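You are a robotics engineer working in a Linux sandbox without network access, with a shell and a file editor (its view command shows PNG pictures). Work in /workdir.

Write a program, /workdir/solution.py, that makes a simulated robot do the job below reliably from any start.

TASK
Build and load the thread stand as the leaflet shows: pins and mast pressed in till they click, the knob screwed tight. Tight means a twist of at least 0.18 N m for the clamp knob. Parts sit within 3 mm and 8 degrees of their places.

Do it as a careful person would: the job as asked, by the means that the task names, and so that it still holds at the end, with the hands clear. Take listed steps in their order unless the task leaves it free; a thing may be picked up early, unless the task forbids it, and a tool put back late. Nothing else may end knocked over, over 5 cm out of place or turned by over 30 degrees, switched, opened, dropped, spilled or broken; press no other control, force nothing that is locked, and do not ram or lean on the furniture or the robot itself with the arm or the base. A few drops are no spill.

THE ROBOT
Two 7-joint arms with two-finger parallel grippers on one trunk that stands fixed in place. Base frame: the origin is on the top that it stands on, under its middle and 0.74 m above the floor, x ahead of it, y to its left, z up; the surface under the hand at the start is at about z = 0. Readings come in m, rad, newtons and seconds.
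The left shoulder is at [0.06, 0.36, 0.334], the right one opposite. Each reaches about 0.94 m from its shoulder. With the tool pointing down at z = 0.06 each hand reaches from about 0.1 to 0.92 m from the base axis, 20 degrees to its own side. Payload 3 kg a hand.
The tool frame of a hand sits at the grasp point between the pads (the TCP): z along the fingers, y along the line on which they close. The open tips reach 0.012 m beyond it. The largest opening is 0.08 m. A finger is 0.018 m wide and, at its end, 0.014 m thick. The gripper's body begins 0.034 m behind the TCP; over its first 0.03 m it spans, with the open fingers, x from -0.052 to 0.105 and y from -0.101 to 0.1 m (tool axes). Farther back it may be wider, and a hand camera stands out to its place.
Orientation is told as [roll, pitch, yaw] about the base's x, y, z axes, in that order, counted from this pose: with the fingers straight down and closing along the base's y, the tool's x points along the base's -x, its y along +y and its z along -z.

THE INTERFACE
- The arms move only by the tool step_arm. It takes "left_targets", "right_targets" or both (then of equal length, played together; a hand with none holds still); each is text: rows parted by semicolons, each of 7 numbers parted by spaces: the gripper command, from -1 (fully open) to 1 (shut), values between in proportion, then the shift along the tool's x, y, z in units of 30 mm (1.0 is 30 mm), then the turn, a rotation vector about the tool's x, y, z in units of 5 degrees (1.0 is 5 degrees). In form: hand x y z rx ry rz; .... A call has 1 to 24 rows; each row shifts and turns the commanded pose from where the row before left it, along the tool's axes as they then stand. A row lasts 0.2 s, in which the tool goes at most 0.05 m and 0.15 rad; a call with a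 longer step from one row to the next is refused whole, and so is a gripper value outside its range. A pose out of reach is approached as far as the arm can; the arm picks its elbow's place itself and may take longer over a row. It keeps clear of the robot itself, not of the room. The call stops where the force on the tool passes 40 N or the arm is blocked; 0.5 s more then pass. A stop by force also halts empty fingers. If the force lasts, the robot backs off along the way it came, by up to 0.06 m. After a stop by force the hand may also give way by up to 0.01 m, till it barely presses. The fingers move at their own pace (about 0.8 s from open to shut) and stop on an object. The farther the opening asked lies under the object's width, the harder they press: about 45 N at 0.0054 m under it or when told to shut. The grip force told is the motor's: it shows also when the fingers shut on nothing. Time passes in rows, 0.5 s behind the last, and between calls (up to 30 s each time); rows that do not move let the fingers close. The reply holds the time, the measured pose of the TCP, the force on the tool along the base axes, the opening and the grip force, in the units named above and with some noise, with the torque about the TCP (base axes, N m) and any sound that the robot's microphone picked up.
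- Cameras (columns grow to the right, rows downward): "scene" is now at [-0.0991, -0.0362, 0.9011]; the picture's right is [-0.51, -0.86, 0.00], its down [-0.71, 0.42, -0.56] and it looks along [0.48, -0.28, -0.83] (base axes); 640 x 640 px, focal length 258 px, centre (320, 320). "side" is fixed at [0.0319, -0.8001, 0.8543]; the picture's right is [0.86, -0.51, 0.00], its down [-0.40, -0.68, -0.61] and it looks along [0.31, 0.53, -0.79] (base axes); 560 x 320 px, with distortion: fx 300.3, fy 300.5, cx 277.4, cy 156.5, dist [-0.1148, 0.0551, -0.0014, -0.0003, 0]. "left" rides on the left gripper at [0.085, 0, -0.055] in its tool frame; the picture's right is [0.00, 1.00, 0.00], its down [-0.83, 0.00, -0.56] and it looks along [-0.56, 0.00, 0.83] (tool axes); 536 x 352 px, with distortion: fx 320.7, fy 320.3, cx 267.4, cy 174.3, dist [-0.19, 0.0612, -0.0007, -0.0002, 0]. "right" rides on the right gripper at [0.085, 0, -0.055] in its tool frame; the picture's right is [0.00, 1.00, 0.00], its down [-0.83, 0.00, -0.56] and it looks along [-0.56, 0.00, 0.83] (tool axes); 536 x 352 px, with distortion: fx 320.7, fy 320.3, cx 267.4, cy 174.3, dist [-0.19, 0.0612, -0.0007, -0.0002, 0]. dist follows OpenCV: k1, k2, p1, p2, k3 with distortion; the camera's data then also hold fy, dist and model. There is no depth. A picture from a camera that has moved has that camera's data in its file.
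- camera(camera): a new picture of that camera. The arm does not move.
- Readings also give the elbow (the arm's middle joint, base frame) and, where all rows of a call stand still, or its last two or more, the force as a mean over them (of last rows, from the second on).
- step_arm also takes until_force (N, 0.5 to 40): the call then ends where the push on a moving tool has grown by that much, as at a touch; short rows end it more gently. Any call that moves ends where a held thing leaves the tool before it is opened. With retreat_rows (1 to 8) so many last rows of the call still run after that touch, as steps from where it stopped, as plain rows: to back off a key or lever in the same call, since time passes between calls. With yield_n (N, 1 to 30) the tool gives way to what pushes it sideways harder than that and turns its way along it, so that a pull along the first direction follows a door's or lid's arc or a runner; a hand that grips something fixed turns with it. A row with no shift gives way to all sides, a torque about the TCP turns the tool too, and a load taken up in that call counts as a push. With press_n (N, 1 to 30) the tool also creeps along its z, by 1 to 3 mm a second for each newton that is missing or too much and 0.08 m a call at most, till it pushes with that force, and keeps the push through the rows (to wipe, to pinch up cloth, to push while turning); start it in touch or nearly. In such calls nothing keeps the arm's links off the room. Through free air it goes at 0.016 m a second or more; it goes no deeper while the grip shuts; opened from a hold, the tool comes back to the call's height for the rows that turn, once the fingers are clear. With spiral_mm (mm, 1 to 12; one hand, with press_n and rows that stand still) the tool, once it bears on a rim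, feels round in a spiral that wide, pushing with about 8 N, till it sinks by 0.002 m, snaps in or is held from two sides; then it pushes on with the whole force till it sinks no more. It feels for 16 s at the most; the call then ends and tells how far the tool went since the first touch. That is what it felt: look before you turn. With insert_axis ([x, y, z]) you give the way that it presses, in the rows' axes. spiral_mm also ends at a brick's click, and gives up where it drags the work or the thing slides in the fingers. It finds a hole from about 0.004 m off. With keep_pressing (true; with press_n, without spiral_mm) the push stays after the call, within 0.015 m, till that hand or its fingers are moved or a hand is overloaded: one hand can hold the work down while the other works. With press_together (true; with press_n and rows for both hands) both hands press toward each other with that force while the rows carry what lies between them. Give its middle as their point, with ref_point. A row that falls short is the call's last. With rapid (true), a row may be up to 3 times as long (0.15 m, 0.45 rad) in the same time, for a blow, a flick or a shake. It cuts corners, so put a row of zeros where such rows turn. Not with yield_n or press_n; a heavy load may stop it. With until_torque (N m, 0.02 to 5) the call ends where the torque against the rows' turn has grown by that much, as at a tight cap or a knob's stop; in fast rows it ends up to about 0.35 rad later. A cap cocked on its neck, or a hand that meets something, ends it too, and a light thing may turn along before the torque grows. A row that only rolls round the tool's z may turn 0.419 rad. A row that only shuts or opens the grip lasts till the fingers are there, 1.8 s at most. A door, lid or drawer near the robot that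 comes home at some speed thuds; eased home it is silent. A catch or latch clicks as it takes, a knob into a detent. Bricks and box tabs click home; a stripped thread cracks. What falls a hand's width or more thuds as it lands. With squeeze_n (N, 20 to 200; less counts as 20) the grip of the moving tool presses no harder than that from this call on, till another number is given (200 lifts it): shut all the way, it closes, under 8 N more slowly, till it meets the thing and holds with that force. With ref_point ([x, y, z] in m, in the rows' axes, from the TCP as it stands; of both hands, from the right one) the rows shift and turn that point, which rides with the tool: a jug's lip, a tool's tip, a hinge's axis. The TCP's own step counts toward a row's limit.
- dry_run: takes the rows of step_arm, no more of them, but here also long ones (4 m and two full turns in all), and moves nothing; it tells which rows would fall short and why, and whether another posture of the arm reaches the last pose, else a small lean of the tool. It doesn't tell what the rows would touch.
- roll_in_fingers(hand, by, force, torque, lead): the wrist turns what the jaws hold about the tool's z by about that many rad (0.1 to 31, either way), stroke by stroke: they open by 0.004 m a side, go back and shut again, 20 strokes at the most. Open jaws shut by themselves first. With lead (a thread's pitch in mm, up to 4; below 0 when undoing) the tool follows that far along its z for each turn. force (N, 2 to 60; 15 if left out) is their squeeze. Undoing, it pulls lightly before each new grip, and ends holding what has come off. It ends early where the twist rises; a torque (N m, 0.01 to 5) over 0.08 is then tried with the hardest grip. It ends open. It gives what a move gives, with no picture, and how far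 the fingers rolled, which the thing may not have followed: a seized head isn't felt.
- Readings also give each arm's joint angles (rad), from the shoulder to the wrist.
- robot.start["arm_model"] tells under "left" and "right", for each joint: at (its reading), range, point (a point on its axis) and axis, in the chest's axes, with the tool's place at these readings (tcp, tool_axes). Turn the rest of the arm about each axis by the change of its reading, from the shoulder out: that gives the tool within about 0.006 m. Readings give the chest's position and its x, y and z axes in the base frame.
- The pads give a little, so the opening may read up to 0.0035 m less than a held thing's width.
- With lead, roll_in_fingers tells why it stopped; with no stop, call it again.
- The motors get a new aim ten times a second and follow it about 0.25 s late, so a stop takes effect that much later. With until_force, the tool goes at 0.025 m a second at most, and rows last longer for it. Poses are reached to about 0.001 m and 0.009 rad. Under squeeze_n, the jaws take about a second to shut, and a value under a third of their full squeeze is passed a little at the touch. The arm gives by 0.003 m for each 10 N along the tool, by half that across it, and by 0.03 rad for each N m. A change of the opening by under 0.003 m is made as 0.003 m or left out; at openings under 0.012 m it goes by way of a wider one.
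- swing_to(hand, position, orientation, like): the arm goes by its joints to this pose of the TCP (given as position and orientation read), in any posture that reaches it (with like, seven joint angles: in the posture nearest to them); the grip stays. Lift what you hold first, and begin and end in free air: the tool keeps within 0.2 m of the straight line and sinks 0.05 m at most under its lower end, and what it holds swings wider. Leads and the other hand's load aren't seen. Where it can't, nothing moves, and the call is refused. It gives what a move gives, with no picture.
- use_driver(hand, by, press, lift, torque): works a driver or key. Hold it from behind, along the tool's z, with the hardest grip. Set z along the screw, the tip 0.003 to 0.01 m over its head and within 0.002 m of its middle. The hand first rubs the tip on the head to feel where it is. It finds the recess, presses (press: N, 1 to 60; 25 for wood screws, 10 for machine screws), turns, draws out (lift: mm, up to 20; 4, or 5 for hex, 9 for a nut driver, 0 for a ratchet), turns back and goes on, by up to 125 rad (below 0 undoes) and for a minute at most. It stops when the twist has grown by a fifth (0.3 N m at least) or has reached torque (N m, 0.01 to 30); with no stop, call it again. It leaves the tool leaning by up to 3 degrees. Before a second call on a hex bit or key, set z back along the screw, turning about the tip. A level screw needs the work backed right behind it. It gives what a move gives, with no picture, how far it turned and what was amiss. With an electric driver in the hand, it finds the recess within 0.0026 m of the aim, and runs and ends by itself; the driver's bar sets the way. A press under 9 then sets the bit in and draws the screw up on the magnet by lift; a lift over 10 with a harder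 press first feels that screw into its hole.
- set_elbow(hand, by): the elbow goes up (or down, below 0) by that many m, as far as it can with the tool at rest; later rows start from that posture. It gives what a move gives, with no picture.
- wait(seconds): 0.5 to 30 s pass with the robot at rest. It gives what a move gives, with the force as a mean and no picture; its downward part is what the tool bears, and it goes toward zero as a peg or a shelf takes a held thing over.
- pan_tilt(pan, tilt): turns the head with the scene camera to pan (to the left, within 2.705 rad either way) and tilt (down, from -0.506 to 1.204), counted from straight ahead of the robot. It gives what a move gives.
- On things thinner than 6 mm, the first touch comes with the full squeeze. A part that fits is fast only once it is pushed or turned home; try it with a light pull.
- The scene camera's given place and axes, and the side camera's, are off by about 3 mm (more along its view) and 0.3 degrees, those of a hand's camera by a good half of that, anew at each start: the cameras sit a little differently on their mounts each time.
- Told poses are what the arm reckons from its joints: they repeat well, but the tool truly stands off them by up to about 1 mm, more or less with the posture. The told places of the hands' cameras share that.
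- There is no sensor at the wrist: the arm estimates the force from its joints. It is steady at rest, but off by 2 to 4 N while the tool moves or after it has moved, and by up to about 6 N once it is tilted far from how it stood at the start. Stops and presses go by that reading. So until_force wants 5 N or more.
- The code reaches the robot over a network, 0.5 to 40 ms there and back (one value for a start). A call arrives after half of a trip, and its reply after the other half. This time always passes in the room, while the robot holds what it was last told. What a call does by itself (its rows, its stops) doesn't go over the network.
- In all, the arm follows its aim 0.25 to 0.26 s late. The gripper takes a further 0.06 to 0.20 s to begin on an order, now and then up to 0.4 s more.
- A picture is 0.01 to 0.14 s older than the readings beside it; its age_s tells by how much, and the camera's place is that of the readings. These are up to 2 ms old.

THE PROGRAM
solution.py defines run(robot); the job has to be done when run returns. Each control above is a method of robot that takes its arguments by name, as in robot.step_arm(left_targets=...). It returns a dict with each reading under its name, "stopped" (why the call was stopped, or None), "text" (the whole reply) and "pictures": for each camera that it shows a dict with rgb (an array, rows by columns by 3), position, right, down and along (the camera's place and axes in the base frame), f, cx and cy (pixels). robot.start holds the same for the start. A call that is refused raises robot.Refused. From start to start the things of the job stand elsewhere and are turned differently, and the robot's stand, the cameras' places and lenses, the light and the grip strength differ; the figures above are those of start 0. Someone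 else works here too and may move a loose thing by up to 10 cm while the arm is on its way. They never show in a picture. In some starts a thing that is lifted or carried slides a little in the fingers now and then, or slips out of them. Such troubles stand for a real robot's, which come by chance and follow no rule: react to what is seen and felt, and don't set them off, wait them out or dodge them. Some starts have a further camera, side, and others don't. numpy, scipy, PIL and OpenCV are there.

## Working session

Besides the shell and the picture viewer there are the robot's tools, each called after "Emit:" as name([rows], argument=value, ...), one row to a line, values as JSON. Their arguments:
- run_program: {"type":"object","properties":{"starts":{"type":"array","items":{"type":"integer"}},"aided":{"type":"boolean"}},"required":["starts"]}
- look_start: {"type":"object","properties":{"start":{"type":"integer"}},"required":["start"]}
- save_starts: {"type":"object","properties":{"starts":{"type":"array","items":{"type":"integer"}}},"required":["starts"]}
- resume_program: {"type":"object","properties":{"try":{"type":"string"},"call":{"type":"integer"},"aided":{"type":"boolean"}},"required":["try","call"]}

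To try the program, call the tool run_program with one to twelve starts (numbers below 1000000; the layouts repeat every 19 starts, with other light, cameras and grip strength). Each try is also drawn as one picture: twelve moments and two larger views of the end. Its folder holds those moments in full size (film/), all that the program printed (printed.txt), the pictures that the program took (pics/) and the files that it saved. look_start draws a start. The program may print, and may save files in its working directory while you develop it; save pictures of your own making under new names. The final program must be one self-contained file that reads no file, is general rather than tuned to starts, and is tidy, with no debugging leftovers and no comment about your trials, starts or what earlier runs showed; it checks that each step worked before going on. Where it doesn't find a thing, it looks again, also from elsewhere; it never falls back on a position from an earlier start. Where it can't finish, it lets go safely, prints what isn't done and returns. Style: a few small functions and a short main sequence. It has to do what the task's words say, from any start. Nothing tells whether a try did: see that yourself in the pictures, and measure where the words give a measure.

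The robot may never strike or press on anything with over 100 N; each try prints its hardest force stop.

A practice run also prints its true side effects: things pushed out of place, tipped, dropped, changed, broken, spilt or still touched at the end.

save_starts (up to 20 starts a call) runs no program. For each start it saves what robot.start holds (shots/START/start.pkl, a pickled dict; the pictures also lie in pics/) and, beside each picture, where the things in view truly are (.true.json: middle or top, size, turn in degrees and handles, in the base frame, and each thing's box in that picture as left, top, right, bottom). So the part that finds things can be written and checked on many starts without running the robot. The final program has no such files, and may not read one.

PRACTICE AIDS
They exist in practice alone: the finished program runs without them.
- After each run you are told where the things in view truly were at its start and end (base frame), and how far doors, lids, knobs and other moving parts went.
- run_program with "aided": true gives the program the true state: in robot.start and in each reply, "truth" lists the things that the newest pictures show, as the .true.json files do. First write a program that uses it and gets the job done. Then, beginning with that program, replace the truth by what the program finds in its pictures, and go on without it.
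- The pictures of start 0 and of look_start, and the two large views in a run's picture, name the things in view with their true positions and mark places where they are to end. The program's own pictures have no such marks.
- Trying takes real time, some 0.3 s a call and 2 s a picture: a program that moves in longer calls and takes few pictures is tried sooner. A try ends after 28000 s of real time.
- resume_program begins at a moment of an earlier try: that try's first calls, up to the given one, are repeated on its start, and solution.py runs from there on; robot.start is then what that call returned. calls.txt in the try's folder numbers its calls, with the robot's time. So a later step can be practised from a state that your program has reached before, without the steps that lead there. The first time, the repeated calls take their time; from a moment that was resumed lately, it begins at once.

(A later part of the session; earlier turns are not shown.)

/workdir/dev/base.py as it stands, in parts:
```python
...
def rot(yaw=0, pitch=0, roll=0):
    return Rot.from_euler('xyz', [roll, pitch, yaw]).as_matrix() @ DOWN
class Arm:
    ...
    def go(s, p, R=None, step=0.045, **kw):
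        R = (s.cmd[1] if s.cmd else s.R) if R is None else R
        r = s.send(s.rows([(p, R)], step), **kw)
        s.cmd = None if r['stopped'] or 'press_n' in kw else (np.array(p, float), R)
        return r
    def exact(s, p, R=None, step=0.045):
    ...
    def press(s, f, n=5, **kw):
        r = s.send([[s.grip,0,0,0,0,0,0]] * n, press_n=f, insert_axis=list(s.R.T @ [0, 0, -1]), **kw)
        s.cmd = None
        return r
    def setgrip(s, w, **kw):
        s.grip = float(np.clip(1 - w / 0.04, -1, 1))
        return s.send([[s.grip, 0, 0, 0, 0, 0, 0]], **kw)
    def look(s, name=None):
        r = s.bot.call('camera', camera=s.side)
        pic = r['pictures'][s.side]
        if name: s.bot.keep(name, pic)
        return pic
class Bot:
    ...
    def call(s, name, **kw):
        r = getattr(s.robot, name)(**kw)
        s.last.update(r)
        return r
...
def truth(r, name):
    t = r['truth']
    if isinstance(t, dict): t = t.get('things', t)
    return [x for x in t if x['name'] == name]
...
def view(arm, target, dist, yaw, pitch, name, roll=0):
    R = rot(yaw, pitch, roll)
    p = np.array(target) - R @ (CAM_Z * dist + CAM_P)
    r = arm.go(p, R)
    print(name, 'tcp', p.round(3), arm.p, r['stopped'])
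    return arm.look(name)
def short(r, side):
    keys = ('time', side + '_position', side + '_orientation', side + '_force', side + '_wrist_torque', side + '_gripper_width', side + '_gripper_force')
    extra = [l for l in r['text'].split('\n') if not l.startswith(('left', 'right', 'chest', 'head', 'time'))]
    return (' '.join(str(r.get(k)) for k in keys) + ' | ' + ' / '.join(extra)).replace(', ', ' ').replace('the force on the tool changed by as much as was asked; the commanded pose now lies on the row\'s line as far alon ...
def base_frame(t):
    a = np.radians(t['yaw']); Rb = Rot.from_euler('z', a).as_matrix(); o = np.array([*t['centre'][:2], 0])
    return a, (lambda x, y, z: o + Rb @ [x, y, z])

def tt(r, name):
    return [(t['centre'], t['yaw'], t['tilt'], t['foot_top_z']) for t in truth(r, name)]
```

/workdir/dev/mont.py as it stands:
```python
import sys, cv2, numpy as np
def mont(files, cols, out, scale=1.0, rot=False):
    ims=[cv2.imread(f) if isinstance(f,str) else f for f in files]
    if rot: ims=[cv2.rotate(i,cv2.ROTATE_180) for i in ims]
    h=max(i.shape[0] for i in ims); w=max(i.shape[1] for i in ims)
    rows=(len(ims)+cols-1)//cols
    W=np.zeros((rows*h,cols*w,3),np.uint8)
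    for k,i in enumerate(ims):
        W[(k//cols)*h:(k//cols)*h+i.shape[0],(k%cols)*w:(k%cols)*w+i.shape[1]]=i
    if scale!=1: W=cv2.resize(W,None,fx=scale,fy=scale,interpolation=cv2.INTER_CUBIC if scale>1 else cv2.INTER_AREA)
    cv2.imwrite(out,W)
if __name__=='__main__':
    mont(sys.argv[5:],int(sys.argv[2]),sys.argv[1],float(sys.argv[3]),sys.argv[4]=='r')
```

View /workdir/v/a.png

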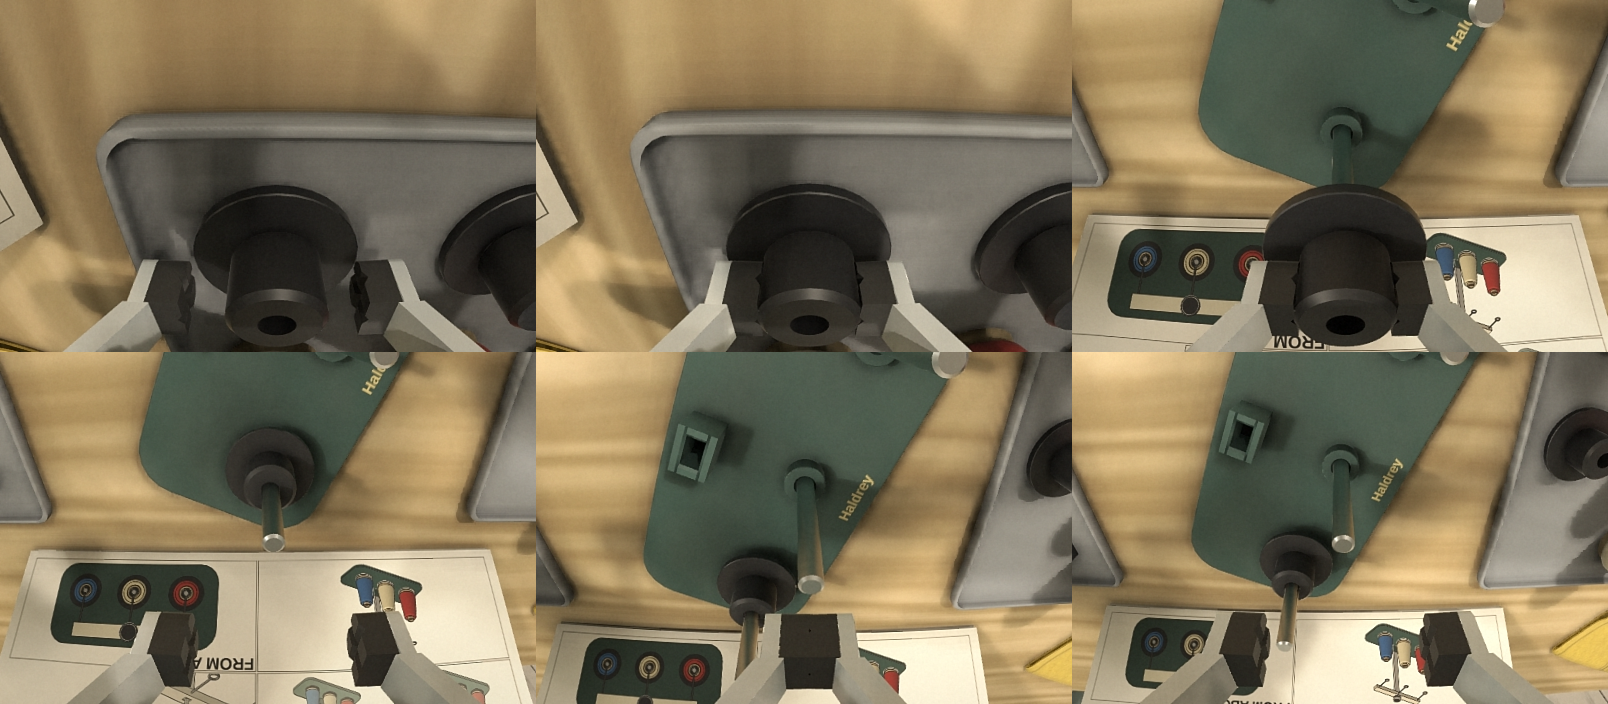

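```bash
cd /workdir; grep -n "text\|stopp" runs/007_start15/calls.txt | head -3; tail -3 runs/007_start15/calls.txt; cat > dev/e1.py <<'EOF'
def run(robot):
    b = Bot(robot)
    b.call('wait', seconds=0.5)
    L, R = b.L, b.R
    a, B = base_frame({'centre':[0.33,0.0415], 'yaw':155.6})
    P = lambda n, r, s='right': print(n, short(r, s))
    L.go([0.35, 0.1, 0.3]); L.go([0.45, 0.4, 0.35]); L.go([0.3, 0.7, 0.35], rot(0.9))
    R.go([0.35, -0.45, 0.35], rot(0)); R.go([0.35, -0.1, 0.35], rot(0.8))
    for k, x in ((1, 0.325), (2, 0.235)):
        Rg = rot(np.pi / 2)
        R.grip = -0.3
        R.go([x, 0.236, 0.2], Rg)
        R.exact([x, 0.236, 0.07], Rg)
        P('at', R.go([x, 0.236, 0.028], Rg, step=0.015), )
        R.setgrip(0)
        R.go([x, 0.236, 0.16], Rg, step=0.02)
        h = B(0.085 * (k - 1), -0.021, 0)
        R.go(h + [0, 0, 0.16])
        R.exact(h + [0, 0, 0.135])
        P('down', R.go(h + [0, 0, 0.075], step=0.004, until_force=6))
        R.setgrip(0.05)
        R.go(h + [0, 0, 0.2], step=0.02)
    for k, x in ((1, 0.415), (2, 0.235), (0, 0.325)):
        Rg = rot(np.pi / 2)
        R.grip = -1
        R.go([x, 0.324, 0.25], Rg)
        R.exact([x, 0.324, 0.125], Rg)
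        P('at', R.go([x, 0.324, 0.075], Rg, step=0.015), )
        P('grip', R.setgrip(0, squeeze_n=20))
        R.go([x, 0.324, 0.24], Rg, step=0.02)
        h = B(0.085 * (k - 1), -0.021, 0)
        R.go(h + [0, 0, 0.24], rot(a - np.pi / 2 ))
        R.exact(h + [0, 0, 0.19])
        R.look(f'd{k}')
        P('down', R.go(h + [0, 0, 0.09], step=0.005, until_force=6))
        R.setgrip(0.08)
        R.go(h + [0, 0, 0.25], step=0.02)
        R.look(f'e{k}')
    print([tt(b.last, n) for n in ('cone holder','red thread cone','blue thread cone','cream thread cone')])
    R.go([0.35, -0.05, 0.3], rot(0)); R.grip = 0
    R.go([0.42, -0.205, 0.3], rot(0))
    R.exact([0.42, -0.205, 0.25])
    R.look('f0')
    R.go([0.42, -0.205, 0.194], step=0.015)
    R.look('f1')
    P('grip', R.setgrip(0, squeeze_n=200))
    R.go([0.42, -0.205, 0.30], step=0.02)
    R.look('f2')
    print(tt(b.last, 'guide mast'))
    h = B(0, 0.0425, 0)
    R.go([0.36, -0.1, 0.33])
    R.go(h + [0, 0, 0.33], rot(a - np.pi / 2))
    R.exact(h + [0, 0, 0.238])
    R.look('f3')
    print(tt(b.last, 'guide mast'), h)
    P('down', R.go(h + [0, 0, 0.19], step=0.003, until_force=6))
    P('spiral', R.press(20, spiral_mm=4))
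    P('open', R.setgrip(0.04))
    R.go(h + [0, 0, 0.3], step=0.02)
    R.look('f4')
    print(tt(b.last, 'guide mast'), h)
EOF
cat dev/base.py dev/e1.py > solution.py
```

```text
98 129.4 s step_arm
99 130.5 s step_arm
100 130.5 s camera
```

Emit:
resume_program(try="runs/007_start15", call=100, aided=true)

```text
start 15: the program ran to its end; ended at 295 s after 109 calls; force stops 0; side effects: none; picture: runs/008_start15/film.png
truly, at the start (base frame, m): thread stand base middle [0.33, 0.042, 0.019], turned 156.0 degrees; cone holder middle [0.235, 0.236, 0.019], turned -90.0 degrees; red thread cone middle [0.325, 0.324, 0.052], turned -90.0 degrees; cone holder middle [0.325, 0.236, 0.019], turned -90.0 degrees; cream thread cone middle [0.415, 0.324, 0.052], turned -90.0 degrees; cone holder middle [0.415, 0.236, 0.019], turned -90.0 degrees; blue thread cone middle [0.235, 0.324, 0.052], turned -90.0 degrees; thread guide middle [0.29, -0.278, 0.019], turned -180.0 degrees; spool pin middle [0.23, -0.205, 0.05], turned -90.0 degrees; spool pin middle [0.29, -0.205, 0.05], turned -90.0 degrees; spool pin middle [0.35, -0.205, 0.05], turned -90.0 degrees; guide mast middle [0.42, -0.205, 0.115], turned -90.0 degrees; clamp knob middle [0.43, -0.295, 0.013], turned -90.0 degrees; thread stand leaflet middle [0.595, 0.015, 0.133], turned -90.0 degrees; pin tray middle [0.325, -0.25, 0.013], turned -90.0 degrees; cone tray middle [0.325, 0.28, 0.006], turned -90.0 degrees
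truly, at the end (base frame, m): thread stand base middle [0.33, 0.042, 0.019], turned 156.0 degrees; cone holder middle [0.261, 0.095, 0.039], turned -91.0 degrees; red thread cone middle [0.416, 0.026, 0.077], turned -115.0 degrees; cone holder middle [0.339, 0.06, 0.039], turned -90.0 degrees; cream thread cone middle [0.339, 0.061, 0.077], turned -115.0 degrees; cone holder middle [0.415, 0.025, 0.039], turned 179.0 degrees; blue thread cone middle [0.235, 0.324, 0.052], turned -90.0 degrees; thread guide middle [0.29, -0.278, 0.019], turned -180.0 degrees; spool pin middle [0.261, 0.095, 0.058], turned -90.0 degrees; spool pin middle [0.339, 0.06, 0.058], turned -86.0 degrees; spool pin middle [0.416, 0.025, 0.058], turned -89.0 degrees; guide mast middle [0.313, 0.002, 0.124], turned -24.0 degrees; clamp knob middle [0.43, -0.295, 0.013], turned -90.0 degrees; thread stand leaflet middle [0.595, 0.015, 0.133], turned -90.0 degrees; pin tray middle [0.325, -0.25, 0.013], turned -90.0 degrees; cone tray middle [0.325, 0.28, 0.006], turned -90.0 degrees
at 149.2 [0.3248 0.236 0.028] [0.001 0.0 1.571] [-0.6 0.3 -0.2] [0.05 -0.17 0.1] 0.0521 0.0 | 
down 161.4 [0.3391 0.0606 0.0735] [0.002 0.0 1.571] [0.3 0.5 -1.0] [0.01 -0.08 0.25] 0.0283 31.5 | 
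at 170.0 [0.2356 0.2359 0.0274] [-0.004 0.003 1.567] [-0.4 0.3 0.1] [-0.01 -0.14 0.16] 0.0533 0.1 | 
down 179.4 [0.2621 0.0956 0.0739] [0.002 0.002 1.567] [0.8 -0.8 -0.1] [0.15 0.05 0.09] 0.0283 30.6 | 
at 188.5 [0.415 0.3231 0.0749] [0.002 0.001 1.576] [-0.2 0.0 -0.9] [0.05 -0.03 0.24] 0.0799 0.0 | 
grip 190.6 [0.4149 0.3238 0.0748] [0.002 0.001 1.576] [0.2 0.4 -0.9] [0.01 -0.11 0.24] 0.0439 17.8 | 
down 202.1 [0.3391 0.061 0.0994] [-0.002 0.002 1.143] [-0.2 -0.3 0.2] [0.12 -0.14 0.23] 0.0439 17.6 | stopped in row 20 (right hand): TOUCH
at 215.7 [0.2426 0.3045 0.1184] [0.002 -0.002 1.539] [-0.5 0.4 0.0] [0.02 -0.19 0.31] 0.0799 0.1 | 
grip 219.0 [0.2425 0.3044 0.1179] [0.002 -0.002 1.539] [-0.8 0.1 -0.2] [0.01 -0.13 0.31] 0.0002 0.0 | 
down 229.8 [0.2615 0.0961 0.1166] [0.0 -0.002 1.145] [0.4 1.0 -0.1] [-0.21 -0.15 0.18] 0.0002 0.0 | stopped in row 17 (right hand): TOUCH
at 240.3 [0.3245 0.3244 0.0743] [0.0 0.0 1.574] [0.4 0.9 -0.1] [0.16 0.04 0.38] 0.0799 0.1 | 
grip 242.3 [0.3247 0.3244 0.0742] [0.0 0.0 1.567] [1.0 0.4 -0.2] [0.13 0.07 0.37] 0.0442 18.2 | 
down 253.7 [0.4172 0.0259 0.0992] [-0.002 -0.003 1.14] [0.2 0.9 0.4] [-0.13 -0.1 0.19] 0.0442 18.3 | stopped in row 20 (right hand): TOUCH
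[[([0.261, 0.095, 0.039], -91.0, 0, [0.024, 0.054]), ([0.339, 0.06, 0.039], -90.0, 0, [0.024, 0.054]), ([0.415, 0.025, 0.039], 179.0, 0, [0.024, 0.054])], [([0.416, 0.026, 0.077], -115.0, 0, [0.029, 0.125])], [([0.235, 0.324, 0.052], -90.0, 0, [0.004, 0.1])], [([0.339, 0.061, 0.077], -115.0, 0, [0.029, 0.125])]]
grip 264.0 [0.4199 -0.2057 0.1943] [0.002 0.002 -0.001] [-0.5 0.2 -0.1] [-0.03 -0.37 0.16] 0.0161 31.0 | 
[([0.42, -0.205, 0.221], -90.0, 0, [0.11, 0.333])]
[([0.313, 0.003, 0.158], -24.0, 0, [0.047, 0.269])] [0.31244306 0.00279594 0.        ]
down 274.7 [0.3126 0.0026 0.2037] [-0.003 0.0 1.147] [0.6 0.6 -0.5] [-0.01 -0.03 0.31] 0.0161 31.0 | stopped in row 13 (right hand): TOUCH
spiral 291.8 [0.3128 0.0018 0.2025] [0.002 -0.005 1.156] [-0.8 1.0 7.3] [0.05 0.09 0.22] 0.0161 31.4 | the right tool went since the first touch: [0.0002 -0.0008 -0.0009]
open 293.5 [0.3127 0.0018 0.2026] [0.002 -0.005 1.156] [0.5 0.6 -0.5] [0.05 -0.02 0.28] 0.0401 0.2 | 
[([0.313, 0.002, 0.124], -24.0, 0, [0.013, 0.235])] [0.31244306 0.00279594 0.        ]
```

```bash
cd /workdir; d=$(ls -d runs/*|tail -1); cut -c1-420 $d/printed.txt | head -14;  python3 dev/mont.py v/a.png 3 1.0 n $d/d[10].png $d/e0.png $d/f[01234].png
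```

```text
at 149.2 [0.3248 0.236 0.028] [0.001 0.0 1.571] [-0.6 0.3 -0.2] [0.05 -0.17 0.1] 0.0521 0.0 | 
down 161.4 [0.3391 0.0606 0.0735] [0.002 0.0 1.571] [0.3 0.5 -1.0] [0.01 -0.08 0.25] 0.0283 31.5 | 
at 170.0 [0.2356 0.2359 0.0274] [-0.004 0.003 1.567] [-0.4 0.3 0.1] [-0.01 -0.14 0.16] 0.0533 0.1 | 
down 179.4 [0.2621 0.0956 0.0739] [0.002 0.002 1.567] [0.8 -0.8 -0.1] [0.15 0.05 0.09] 0.0283 30.6 | 
at 188.5 [0.415 0.3231 0.0749] [0.002 0.001 1.576] [-0.2 0.0 -0.9] [0.05 -0.03 0.24] 0.0799 0.0 | 
grip 190.6 [0.4149 0.3238 0.0748] [0.002 0.001 1.576] [0.2 0.4 -0.9] [0.01 -0.11 0.24] 0.0439 17.8 | 
down 202.1 [0.3391 0.061 0.0994] [-0.002 0.002 1.143] [-0.2 -0.3 0.2] [0.12 -0.14 0.23] 0.0439 17.6 | stopped in row 20 (right hand): TOUCH
at 215.7 [0.2426 0.3045 0.1184] [0.002 -0.002 1.539] [-0.5 0.4 0.0] [0.02 -0.19 0.31] 0.0799 0.1 | 
grip 219.0 [0.2425 0.3044 0.1179] [0.002 -0.002 1.539] [-0.8 0.1 -0.2] [0.01 -0.13 0.31] 0.0002 0.0 | 
down 229.8 [0.2615 0.0961 0.1166] [0.0 -0.002 1.145] [0.4 1.0 -0.1] [-0.21 -0.15 0.18] 0.0002 0.0 | stopped in row 17 (right hand): TOUCH
at 240.3 [0.3245 0.3244 0.0743] [0.0 0.0 1.574] [0.4 0.9 -0.1] [0.16 0.04 0.38] 0.0799 0.1 | 
grip 242.3 [0.3247 0.3244 0.0742] [0.0 0.0 1.567] [1.0 0.4 -0.2] [0.13 0.07 0.37] 0.0442 18.2 | 
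down 253.7 [0.4172 0.0259 0.0992] [-0.002 -0.003 1.14] [0.2 0.9 0.4] [-0.13 -0.1 0.19] 0.0442 18.3 | stopped in row 20 (right hand): TOUCH
[[([0.261, 0.095, 0.039], -91.0, 0, [0.024, 0.054]), ([0.339, 0.06, 0.039], -90.0, 0, [0.024, 0.054]), ([0.415, 0.025, 0.039], 179.0, 0, [0.024, 0.054])], [([0.416, 0.026, 0.077], -115.0, 0, [0.029, 0.125])], [([0.235, 0.324, 0.052], -90.0, 0, [0.004, 0.1])], [([0.339, 0.061, 0.077], -115.0, 0, [0.029, 0.125])]]
```

View /workdir/v/a.png

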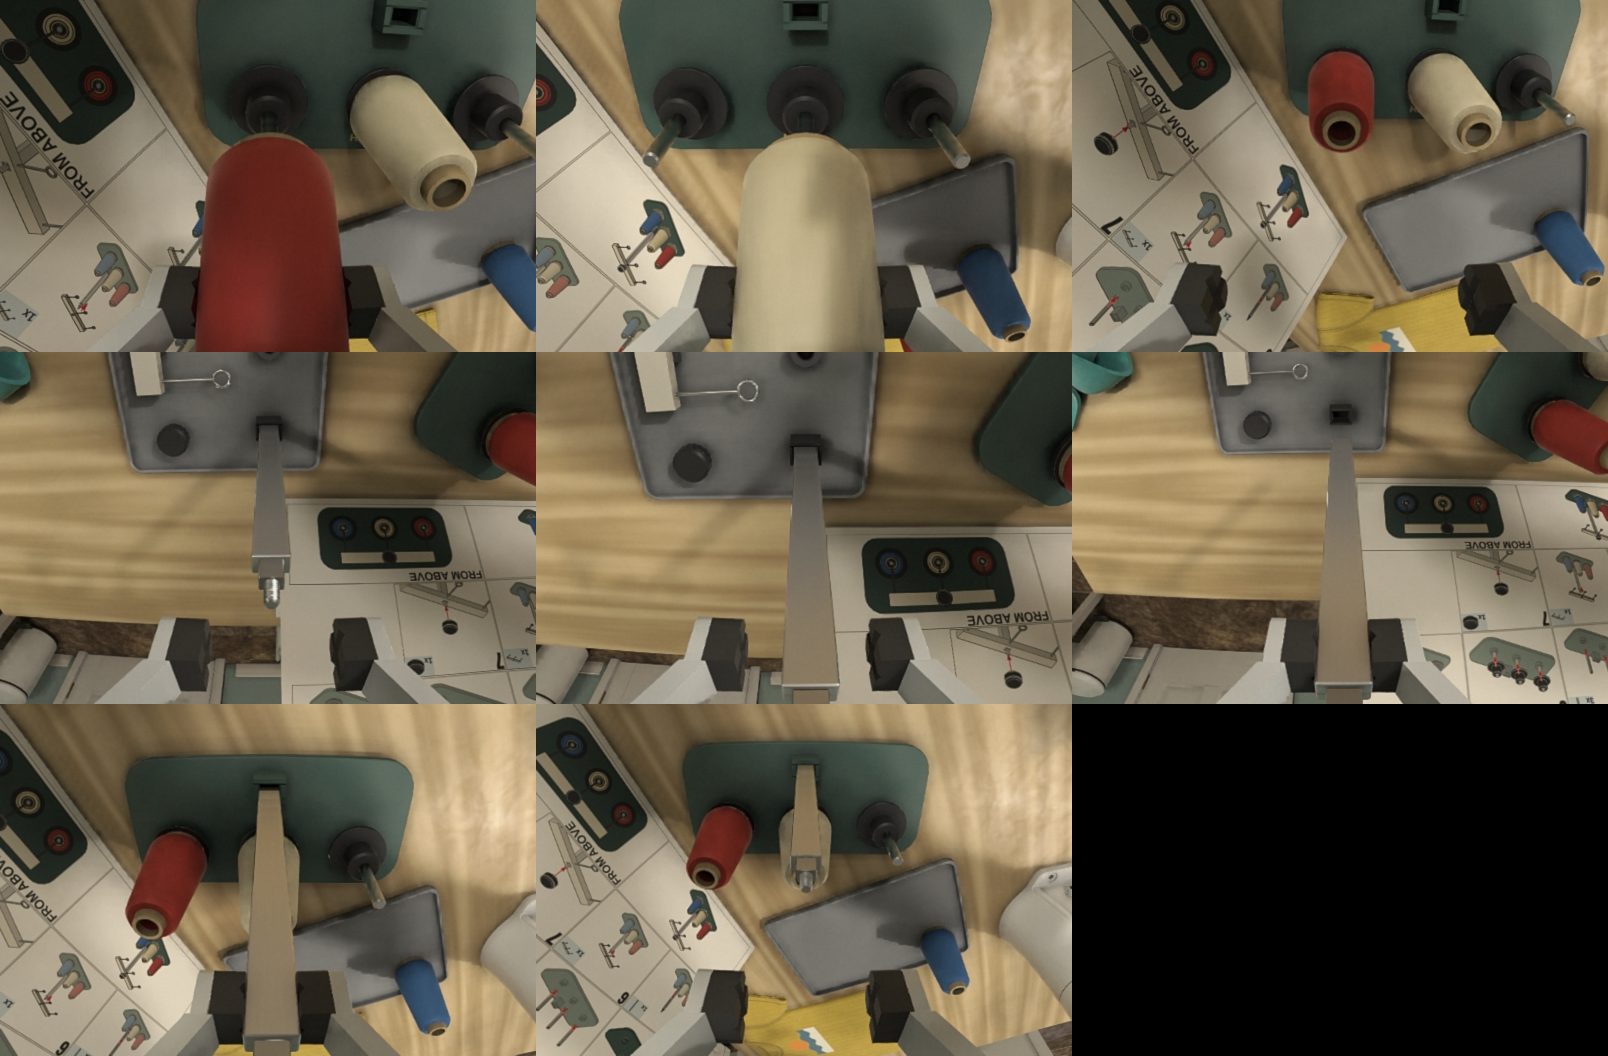

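```bash
cd /workdir; grep -n "274.7\|291.8" runs/008_start15/calls.txt; cat > dev/e1.py <<'EOF'
def run(robot):
    b = Bot(robot)
    b.call('wait', seconds=0.5)
    L, R = b.L, b.R
    R.grip = 1
    a, B = base_frame({'centre':[0.33,0.0415], 'yaw':155.6})
    P = lambda n, r, s='right': print(n, short(r, s))
    h = B(0, 0.0425, 0)
    for f in (12, 16, 20, 25):
        r = R.press(f); P(f, r)
        if 'snap' in r['text'] or 'click' in r['text']: break
    P('open', R.setgrip(0.04))
    R.exact(h + [0, 0, 0.3], step=0.02)
    R.look('f0')
    print(tt(b.last, 'guide mast'), h)
    view(R, h + [0, 0, 0.225], 0.11, a - np.pi / 2, -0.6, 'f1')
    R.go(h + [0, 0, 0.33], rot(a - np.pi / 2))
    R.go([0.36, -0.1, 0.33], rot(0))
    g = np.array([0.29 + 0.045, -0.278 - 0.030, 0.0])
    Rg = rot(0, 0.3)
    R.grip = -0.1
    R.go(g + [0, 0, 0.2], Rg)
    R.exact(g + [0, 0, 0.07], Rg)
    R.look('f2')
    P('at', R.go(g + [0, 0, 0.020], step=0.015))
    P('grip', R.setgrip(0))
    R.look('f3')
    R.go(g + [0, 0, 0.3], step=0.03)
    R.look('f4')
    print(tt(b.last, 'thread guide'), R.p)
    Rp = rot(a + np.pi - 2 * np.pi, 0.3)
    t = h + Rot.from_euler('z', a - np.pi).as_matrix() @ [0.045, 0, 0]
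    R.go(t + [0, 0, 0.3], Rp)
    R.exact(t + [0, 0, 0.25], Rp)
    R.look('f5')
    print(tt(b.last, 'thread guide'), tt(b.last, 'guide mast'), R.p)
EOF
cat dev/base.py dev/e1.py > solution.py
```

```text
205:205 274.7 s step_arm
206:206 291.8 s step_arm
```

Emit:
resume_program(try="runs/008_start15", call=205, aided=true)

```text
start 15: the program ran to its end; ended at 304 s after 27 calls; force stops 0; side effects: ts guide is still touched; picture: runs/009_start15/film.png
truly, at the start (base frame, m): thread stand base middle [0.33, 0.042, 0.019], turned 156.0 degrees; cone holder middle [0.235, 0.236, 0.019], turned -90.0 degrees; red thread cone middle [0.325, 0.324, 0.052], turned -90.0 degrees; cone holder middle [0.325, 0.236, 0.019], turned -90.0 degrees; cream thread cone middle [0.415, 0.324, 0.052], turned -90.0 degrees; cone holder middle [0.415, 0.236, 0.019], turned -90.0 degrees; blue thread cone middle [0.235, 0.324, 0.052], turned -90.0 degrees; thread guide middle [0.29, -0.278, 0.019], turned -180.0 degrees; spool pin middle [0.23, -0.205, 0.05], turned -90.0 degrees; spool pin middle [0.29, -0.205, 0.05], turned -90.0 degrees; spool pin middle [0.35, -0.205, 0.05], turned -90.0 degrees; guide mast middle [0.42, -0.205, 0.115], turned -90.0 degrees; clamp knob middle [0.43, -0.295, 0.013], turned -90.0 degrees; thread stand leaflet middle [0.595, 0.015, 0.133], turned -90.0 degrees; pin tray middle [0.325, -0.25, 0.013], turned -90.0 degrees; cone tray middle [0.325, 0.28, 0.006], turned -90.0 degrees
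truly, at the end (base frame, m): thread stand base middle [0.33, 0.042, 0.019], turned 156.0 degrees; cone holder middle [0.261, 0.095, 0.039], turned -91.0 degrees; red thread cone middle [0.416, 0.026, 0.077], turned -115.0 degrees; cone holder middle [0.339, 0.06, 0.039], turned -90.0 degrees; cream thread cone middle [0.339, 0.061, 0.077], turned -115.0 degrees; cone holder middle [0.415, 0.025, 0.039], turned 179.0 degrees; blue thread cone middle [0.235, 0.324, 0.052], turned -90.0 degrees; thread guide middle [0.324, 0.03, 0.243], turned 156.0 degrees; spool pin middle [0.261, 0.095, 0.058], turned -90.0 degrees; spool pin middle [0.339, 0.06, 0.058], turned -86.0 degrees; spool pin middle [0.416, 0.025, 0.058], turned -89.0 degrees; guide mast middle [0.312, 0.002, 0.123], turned -24.0 degrees; clamp knob middle [0.43, -0.285, 0.013], turned -90.0 degrees; thread stand leaflet middle [0.595, 0.015, 0.133], turned -90.0 degrees; pin tray middle [0.325, -0.238, 0.013], turned -90.0 degrees; cone tray middle [0.325, 0.28, 0.006], turned -90.0 degrees
12 277.2 [0.3128 0.0029 0.2032] [-0.002 0.0 1.147] [0.4 -0.2 10.1] [-0.14 0.02 0.3] 0.0161 30.8 | 
16 278.7 [0.3127 0.0023 0.2023] [-0.002 -0.002 1.147] [-0.4 -5.7 16.1] [-0.05 0.23 0.37] 0.0161 31.0 | heard: snap
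open 280.8 [0.3127 0.0022 0.2023] [-0.002 -0.004 1.147] [1.1 0.8 -1.3] [0.06 0.16 0.33] 0.0401 0.1 | 
[([0.312, 0.002, 0.123], -24.0, 0, [0.012, 0.234])] [0.31244306 0.00279594 0.        ]
f1 tcp [0.312 0.002 0.268] [0.3114 0.0016 0.2675] None
at 295.5 [0.3357 -0.3078 0.0256] [-0.016 0.293 -0.009] [-1.3 -1.6 20.4] [-0.72 -0.16 0.24] 0.0444 1.5 | 
grip 296.8 [0.3359 -0.3073 0.0259] [-0.01 0.295 -0.005] [-1.9 -0.4 21.9] [-0.64 -0.3 0.3] 0.0214 30.9 | 
[([0.289, -0.279, 0.293], -179.0, 0, [0.286, 0.3])] [ 0.3348 -0.3089  0.2994]
[([0.324, 0.03, 0.243], 156.0, 0, [0.237, 0.249])] [([0.312, 0.002, 0.123], -24.0, 0, [0.012, 0.234])] [ 0.3533 -0.0158  0.25  ]
```

```bash
cd /workdir; d=$(ls -d runs/*|tail -1); tail -1 $d/calls.txt; python3 dev/mont.py v/a.png 3 1.0 n $d/f[012345].png
```

```text
232 303.9 s camera
```

View /workdir/v/a.png

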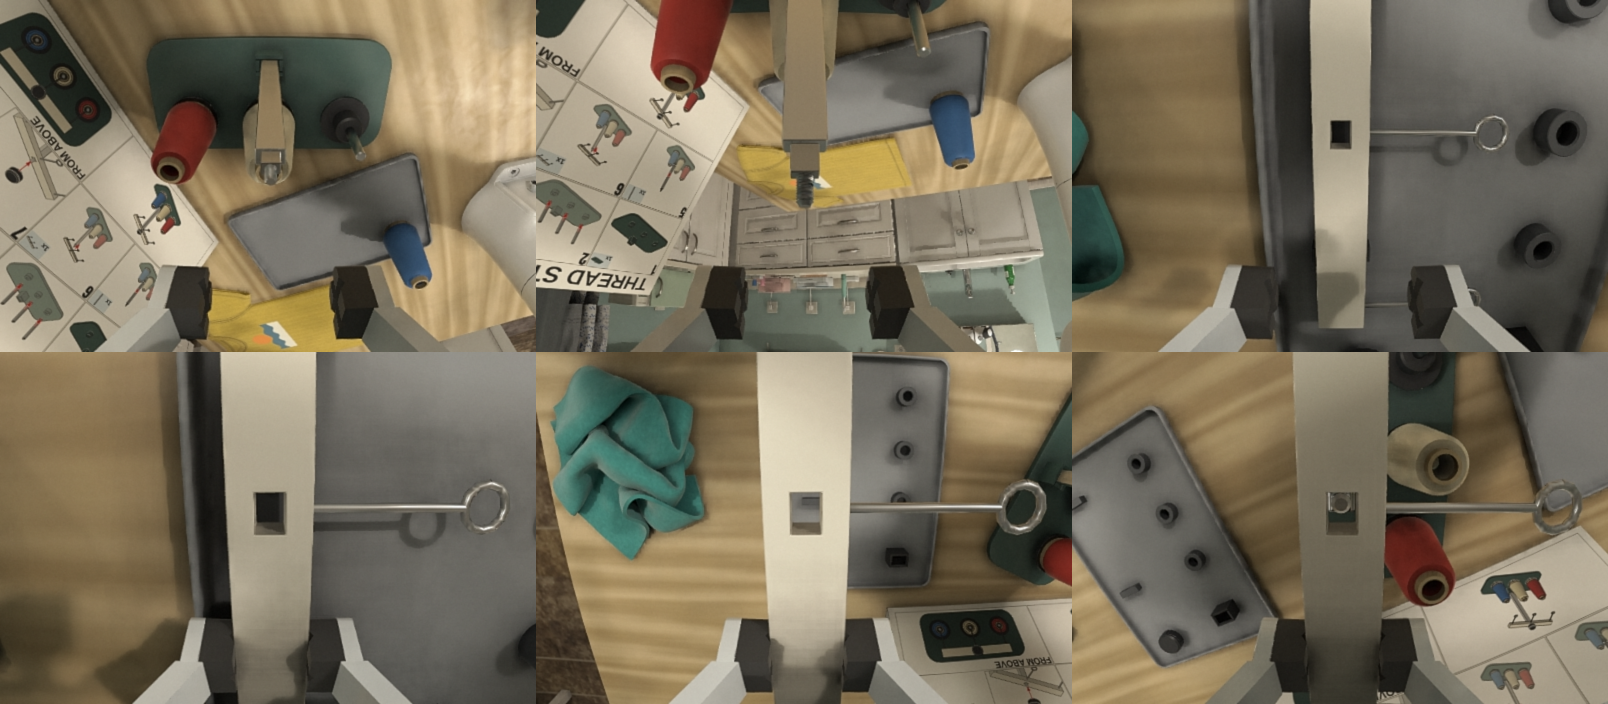

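```bash
cd /workdir; cat > dev/e1.py <<'EOF'
def run(robot):
    b = Bot(robot)
    b.call('wait', seconds=0.5)
    L, R = b.L, b.R
    R.grip = 1
    a, B = base_frame({'centre':[0.33,0.0415], 'yaw':155.6})
    P = lambda n, r, s='right': print(n, short(r, s))
    h = B(0, 0.0425, 0)
    t = R.p + [-0.0005, -0.0005, 0]
    P('down', R.go(t - [0, 0, 0.04], step=0.003, until_force=5))
    R.look('f0')
    print(tt(b.last, 'thread guide'))
    P('open', R.setgrip(0.04))
    R.go(t + [0, 0, 0.05], step=0.02)
    R.look('f1')
    print(tt(b.last, 'thread guide'), tt(b.last, 'guide mast'))
    R.go([0.38, -0.15, 0.33], rot(0))
    k = np.array([0.43, -0.285, 0])
    R.grip = -0.3
    R.go(k + [0, 0, 0.2]); R.exact(k + [0, 0, 0.06]); R.look('f2')
    P('at', R.go(k + [0, 0, 0.020], step=0.01))
    P('grip', R.setgrip(0))
    R.go(k + [0, 0, 0.3], step=0.03); R.look('f3')
    print(tt(b.last, 'clamp knob'), R.p)
    R.go(h + [0, 0, 0.3], rot(a - np.pi / 2))
    R.exact(h + [-0.0003, -0.0005, 0.26]); R.look('f4')
    P('down', R.go(R.p - [0, 0, 0.04], step=0.003, until_force=5))
    R.look('f5')
    print(tt(b.last, 'clamp knob'), b.last['text'][-400:])
    for i in range(4):
        r = b.call('roll_in_fingers', hand='right', by=12, lead=1.0, torque=0.25)
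        P('roll', r)
        R.look('f6')
        print(truth(b.last, 'clamp knob'), tt(b.last, 'thread stand base'), tt(b.last, 'thread guide'))
        if 'twist' in r['text'] or r['stopped']: break
    R.cmd = None; R.grip = -0.3
    R.go(R.p + [0, 0, 0.06]); R.look('f7')
EOF
cat dev/base.py dev/e1.py > solution.py
```

```text
(no output)
```

Emit:
resume_program(try="runs/009_start15", call=232, aided=true)

```text
start 15: the program ran to its end; ended at 498 s after 31 calls; force stops 0; side effects: none; picture: runs/010_start15/film.png
truly, at the start (base frame, m): thread stand base middle [0.33, 0.042, 0.019], turned 156.0 degrees; cone holder middle [0.235, 0.236, 0.019], turned -90.0 degrees; red thread cone middle [0.325, 0.324, 0.052], turned -90.0 degrees; cone holder middle [0.325, 0.236, 0.019], turned -90.0 degrees; cream thread cone middle [0.415, 0.324, 0.052], turned -90.0 degrees; cone holder middle [0.415, 0.236, 0.019], turned -90.0 degrees; blue thread cone middle [0.235, 0.324, 0.052], turned -90.0 degrees; thread guide middle [0.29, -0.278, 0.019], turned -180.0 degrees; spool pin middle [0.23, -0.205, 0.05], turned -90.0 degrees; spool pin middle [0.29, -0.205, 0.05], turned -90.0 degrees; spool pin middle [0.35, -0.205, 0.05], turned -90.0 degrees; guide mast middle [0.42, -0.205, 0.115], turned -90.0 degrees; clamp knob middle [0.43, -0.295, 0.013], turned -90.0 degrees; thread stand leaflet middle [0.595, 0.015, 0.133], turned -90.0 degrees; pin tray middle [0.325, -0.25, 0.013], turned -90.0 degrees; cone tray middle [0.325, 0.28, 0.006], turned -90.0 degrees
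truly, at the end (base frame, m): thread stand base middle [0.33, 0.042, 0.019], turned 156.0 degrees; cone holder middle [0.261, 0.095, 0.039], turned -91.0 degrees; red thread cone middle [0.416, 0.026, 0.077], turned -115.0 degrees; cone holder middle [0.339, 0.06, 0.039], turned -90.0 degrees; cream thread cone middle [0.339, 0.061, 0.077], turned -115.0 degrees; cone holder middle [0.415, 0.025, 0.039], turned 179.0 degrees; blue thread cone middle [0.235, 0.324, 0.052], turned -90.0 degrees; thread guide middle [0.325, 0.029, 0.218], turned 155.0 degrees; spool pin middle [0.261, 0.095, 0.058], turned -90.0 degrees; guide mast middle [0.312, 0.002, 0.123], turned -24.0 degrees; clamp knob middle [0.312, 0.002, 0.233], turned -24.0 degrees; thread stand leaflet middle [0.595, 0.015, 0.133], turned -90.0 degrees; pin tray middle [0.325, -0.238, 0.013], turned -90.0 degrees; cone tray middle [0.325, 0.28, 0.006], turned -90.0 degrees; yellow t-shirt middle [0.508, 0.54, 0.002], its own corners (two of the hem, then the upper outer ends) [[0.326, 0.675, 0.002], [0.326, 0.406, 0.005], [0.596, 0.331, 0.003], [0.596, 0.749, 0.003]], the middle of its top edge [0.669, 0.54, 0.002], 100% lying open
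down 306.8 [0.353 -0.0158 0.2359] [0.0 0.296 -0.429] [0.2 0.1 0.6] [0.08 -0.08 0.22] 0.0214 30.7 | stopped in row 7 (right hand): TOUCH
[([0.324, 0.03, 0.229], 156.0, 0, [0.223, 0.236])]
open 307.7 [0.353 -0.0158 0.2359] [0.0 0.296 -0.429] [0.3 -0.2 0.2] [0.1 -0.1 0.23] 0.0403 0.1 | 
[([0.325, 0.029, 0.218], 155.0, 1, [0.211, 0.225])] [([0.312, 0.002, 0.123], -24.0, 0, [0.012, 0.234])]
at 316.2 [0.4305 -0.2845 0.02] [-0.002 0.002 -0.002] [0.0 0.2 0.0] [0.04 -0.15 0.27] 0.0523 0.0 | 
grip 317.8 [0.4304 -0.2845 0.02] [-0.002 0.002 -0.002] [0.4 0.6 0.0] [0.02 -0.12 0.25] 0.0293 31.1 | 
[([0.43, -0.285, 0.294], -90.0, 0, [0.285, 0.303])] [ 0.4301 -0.2849  0.3008]
down 325.4 [0.3126 0.0022 0.2462] [0.002 -0.002 1.145] [-0.7 0.5 0.8] [0.19 -0.21 0.32] 0.029 31.1 | stopped in row 7 (right hand): TOUCH
[([0.312, 0.002, 0.239], -24.0, 0, [0.23, 0.248])] taken
roll 376.5 [0.3126 0.0018 0.2443] [0.014 0.002 1.698] [-0.2 0.2 -0.4] [-0.02 -0.06 0.17] 0.0454 0.1 | fingers rolled: 12.008 / strokes: 6
[{'name': 'clamp knob', 'centre': [0.312, 0.002, 0.237], 'size': [0.03, 0.029, 0.018], 'yaw': 8.0, 'tilt': 0, 'foot_top_z': [0.228, 0.246]}] [([0.33, 0.042, 0.019], 156.0, 0, [0.0, 0.038])] [([0.325, 0.029, 0.218], 155.0, 0, [0.212, 0.224])]
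roll 428.2 [0.3126 0.0026 0.2407] [0.021 0.0 2.258] [-0.6 0.2 0.5] [0.03 -0.22 0.24] 0.0454 0.0 | fingers rolled: 12.008 / strokes: 6
[{'name': 'clamp knob', 'centre': [0.312, 0.002, 0.235], 'size': [0.03, 0.029, 0.018], 'yaw': 42.0, 'tilt': 0, 'foot_top_z': [0.226, 0.244]}] [([0.33, 0.042, 0.019], 156.0, 0, [0.0, 0.038])] [([0.325, 0.029, 0.218], 155.0, 0, [0.212, 0.224])]
roll 470.8 [0.313 0.0022 0.2387] [-0.003 0.018 -0.321] [0.1 0.3 -0.6] [-0.08 -0.16 0.31] 0.0461 0.1 | fingers rolled: 12.008 / strokes: 5
[{'name': 'clamp knob', 'centre': [0.312, 0.002, 0.233], 'size': [0.03, 0.029, 0.018], 'yaw': 81.0, 'tilt': 0, 'foot_top_z': [0.224, 0.242]}] [([0.33, 0.042, 0.019], 156.0, 0, [0.0, 0.038])] [([0.325, 0.029, 0.218], 155.0, 0, [0.212, 0.224])]
roll 497.3 [0.3125 0.0029 0.2396] [0.012 -0.002 1.419] [0.4 0.6 -1.1] [-0.11 -0.07 0.19] 0.0446 0.1 | fingers rolled: 1.92 / strokes: 3 / stopped: the twist at the wrist rose to the torque asked for
[{'name': 'clamp knob', 'centre': [0.312, 0.002, 0.233], 'size': [0.03, 0.029, 0.018], 'yaw': -24.0, 'tilt': 0, 'foot_top_z': [0.224, 0.242]}] [([0.33, 0.042, 0.019], 156.0, 0, [0.0, 0.038])] [([0.325, 0.029, 0.218], 155.0, 0, [0.212, 0.224])]
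```

```bash
cd /workdir; d=$(ls -d runs/*|tail -1); head -9 $d/printed.txt | cut -c1-300;  python3 dev/mont.py v/a.png 4 0.9 n $d/f[0-7].png
```

```text
down 306.8 [0.353 -0.0158 0.2359] [0.0 0.296 -0.429] [0.2 0.1 0.6] [0.08 -0.08 0.22] 0.0214 30.7 | stopped in row 7 (right hand): TOUCH
[([0.324, 0.03, 0.229], 156.0, 0, [0.223, 0.236])]
open 307.7 [0.353 -0.0158 0.2359] [0.0 0.296 -0.429] [0.3 -0.2 0.2] [0.1 -0.1 0.23] 0.0403 0.1 | 
[([0.325, 0.029, 0.218], 155.0, 1, [0.211, 0.225])] [([0.312, 0.002, 0.123], -24.0, 0, [0.012, 0.234])]
at 316.2 [0.4305 -0.2845 0.02] [-0.002 0.002 -0.002] [0.0 0.2 0.0] [0.04 -0.15 0.27] 0.0523 0.0 | 
grip 317.8 [0.4304 -0.2845 0.02] [-0.002 0.002 -0.002] [0.4 0.6 0.0] [0.02 -0.12 0.25] 0.0293 31.1 | 
[([0.43, -0.285, 0.294], -90.0, 0, [0.285, 0.303])] [ 0.4301 -0.2849  0.3008]
down 325.4 [0.3126 0.0022 0.2462] [0.002 -0.002 1.145] [-0.7 0.5 0.8] [0.19 -0.21 0.32] 0.029 31.1 | stopped in row 7 (right hand): TOUCH
[([0.312, 0.002, 0.239], -24.0, 0, [0.23, 0.248])] taken
```

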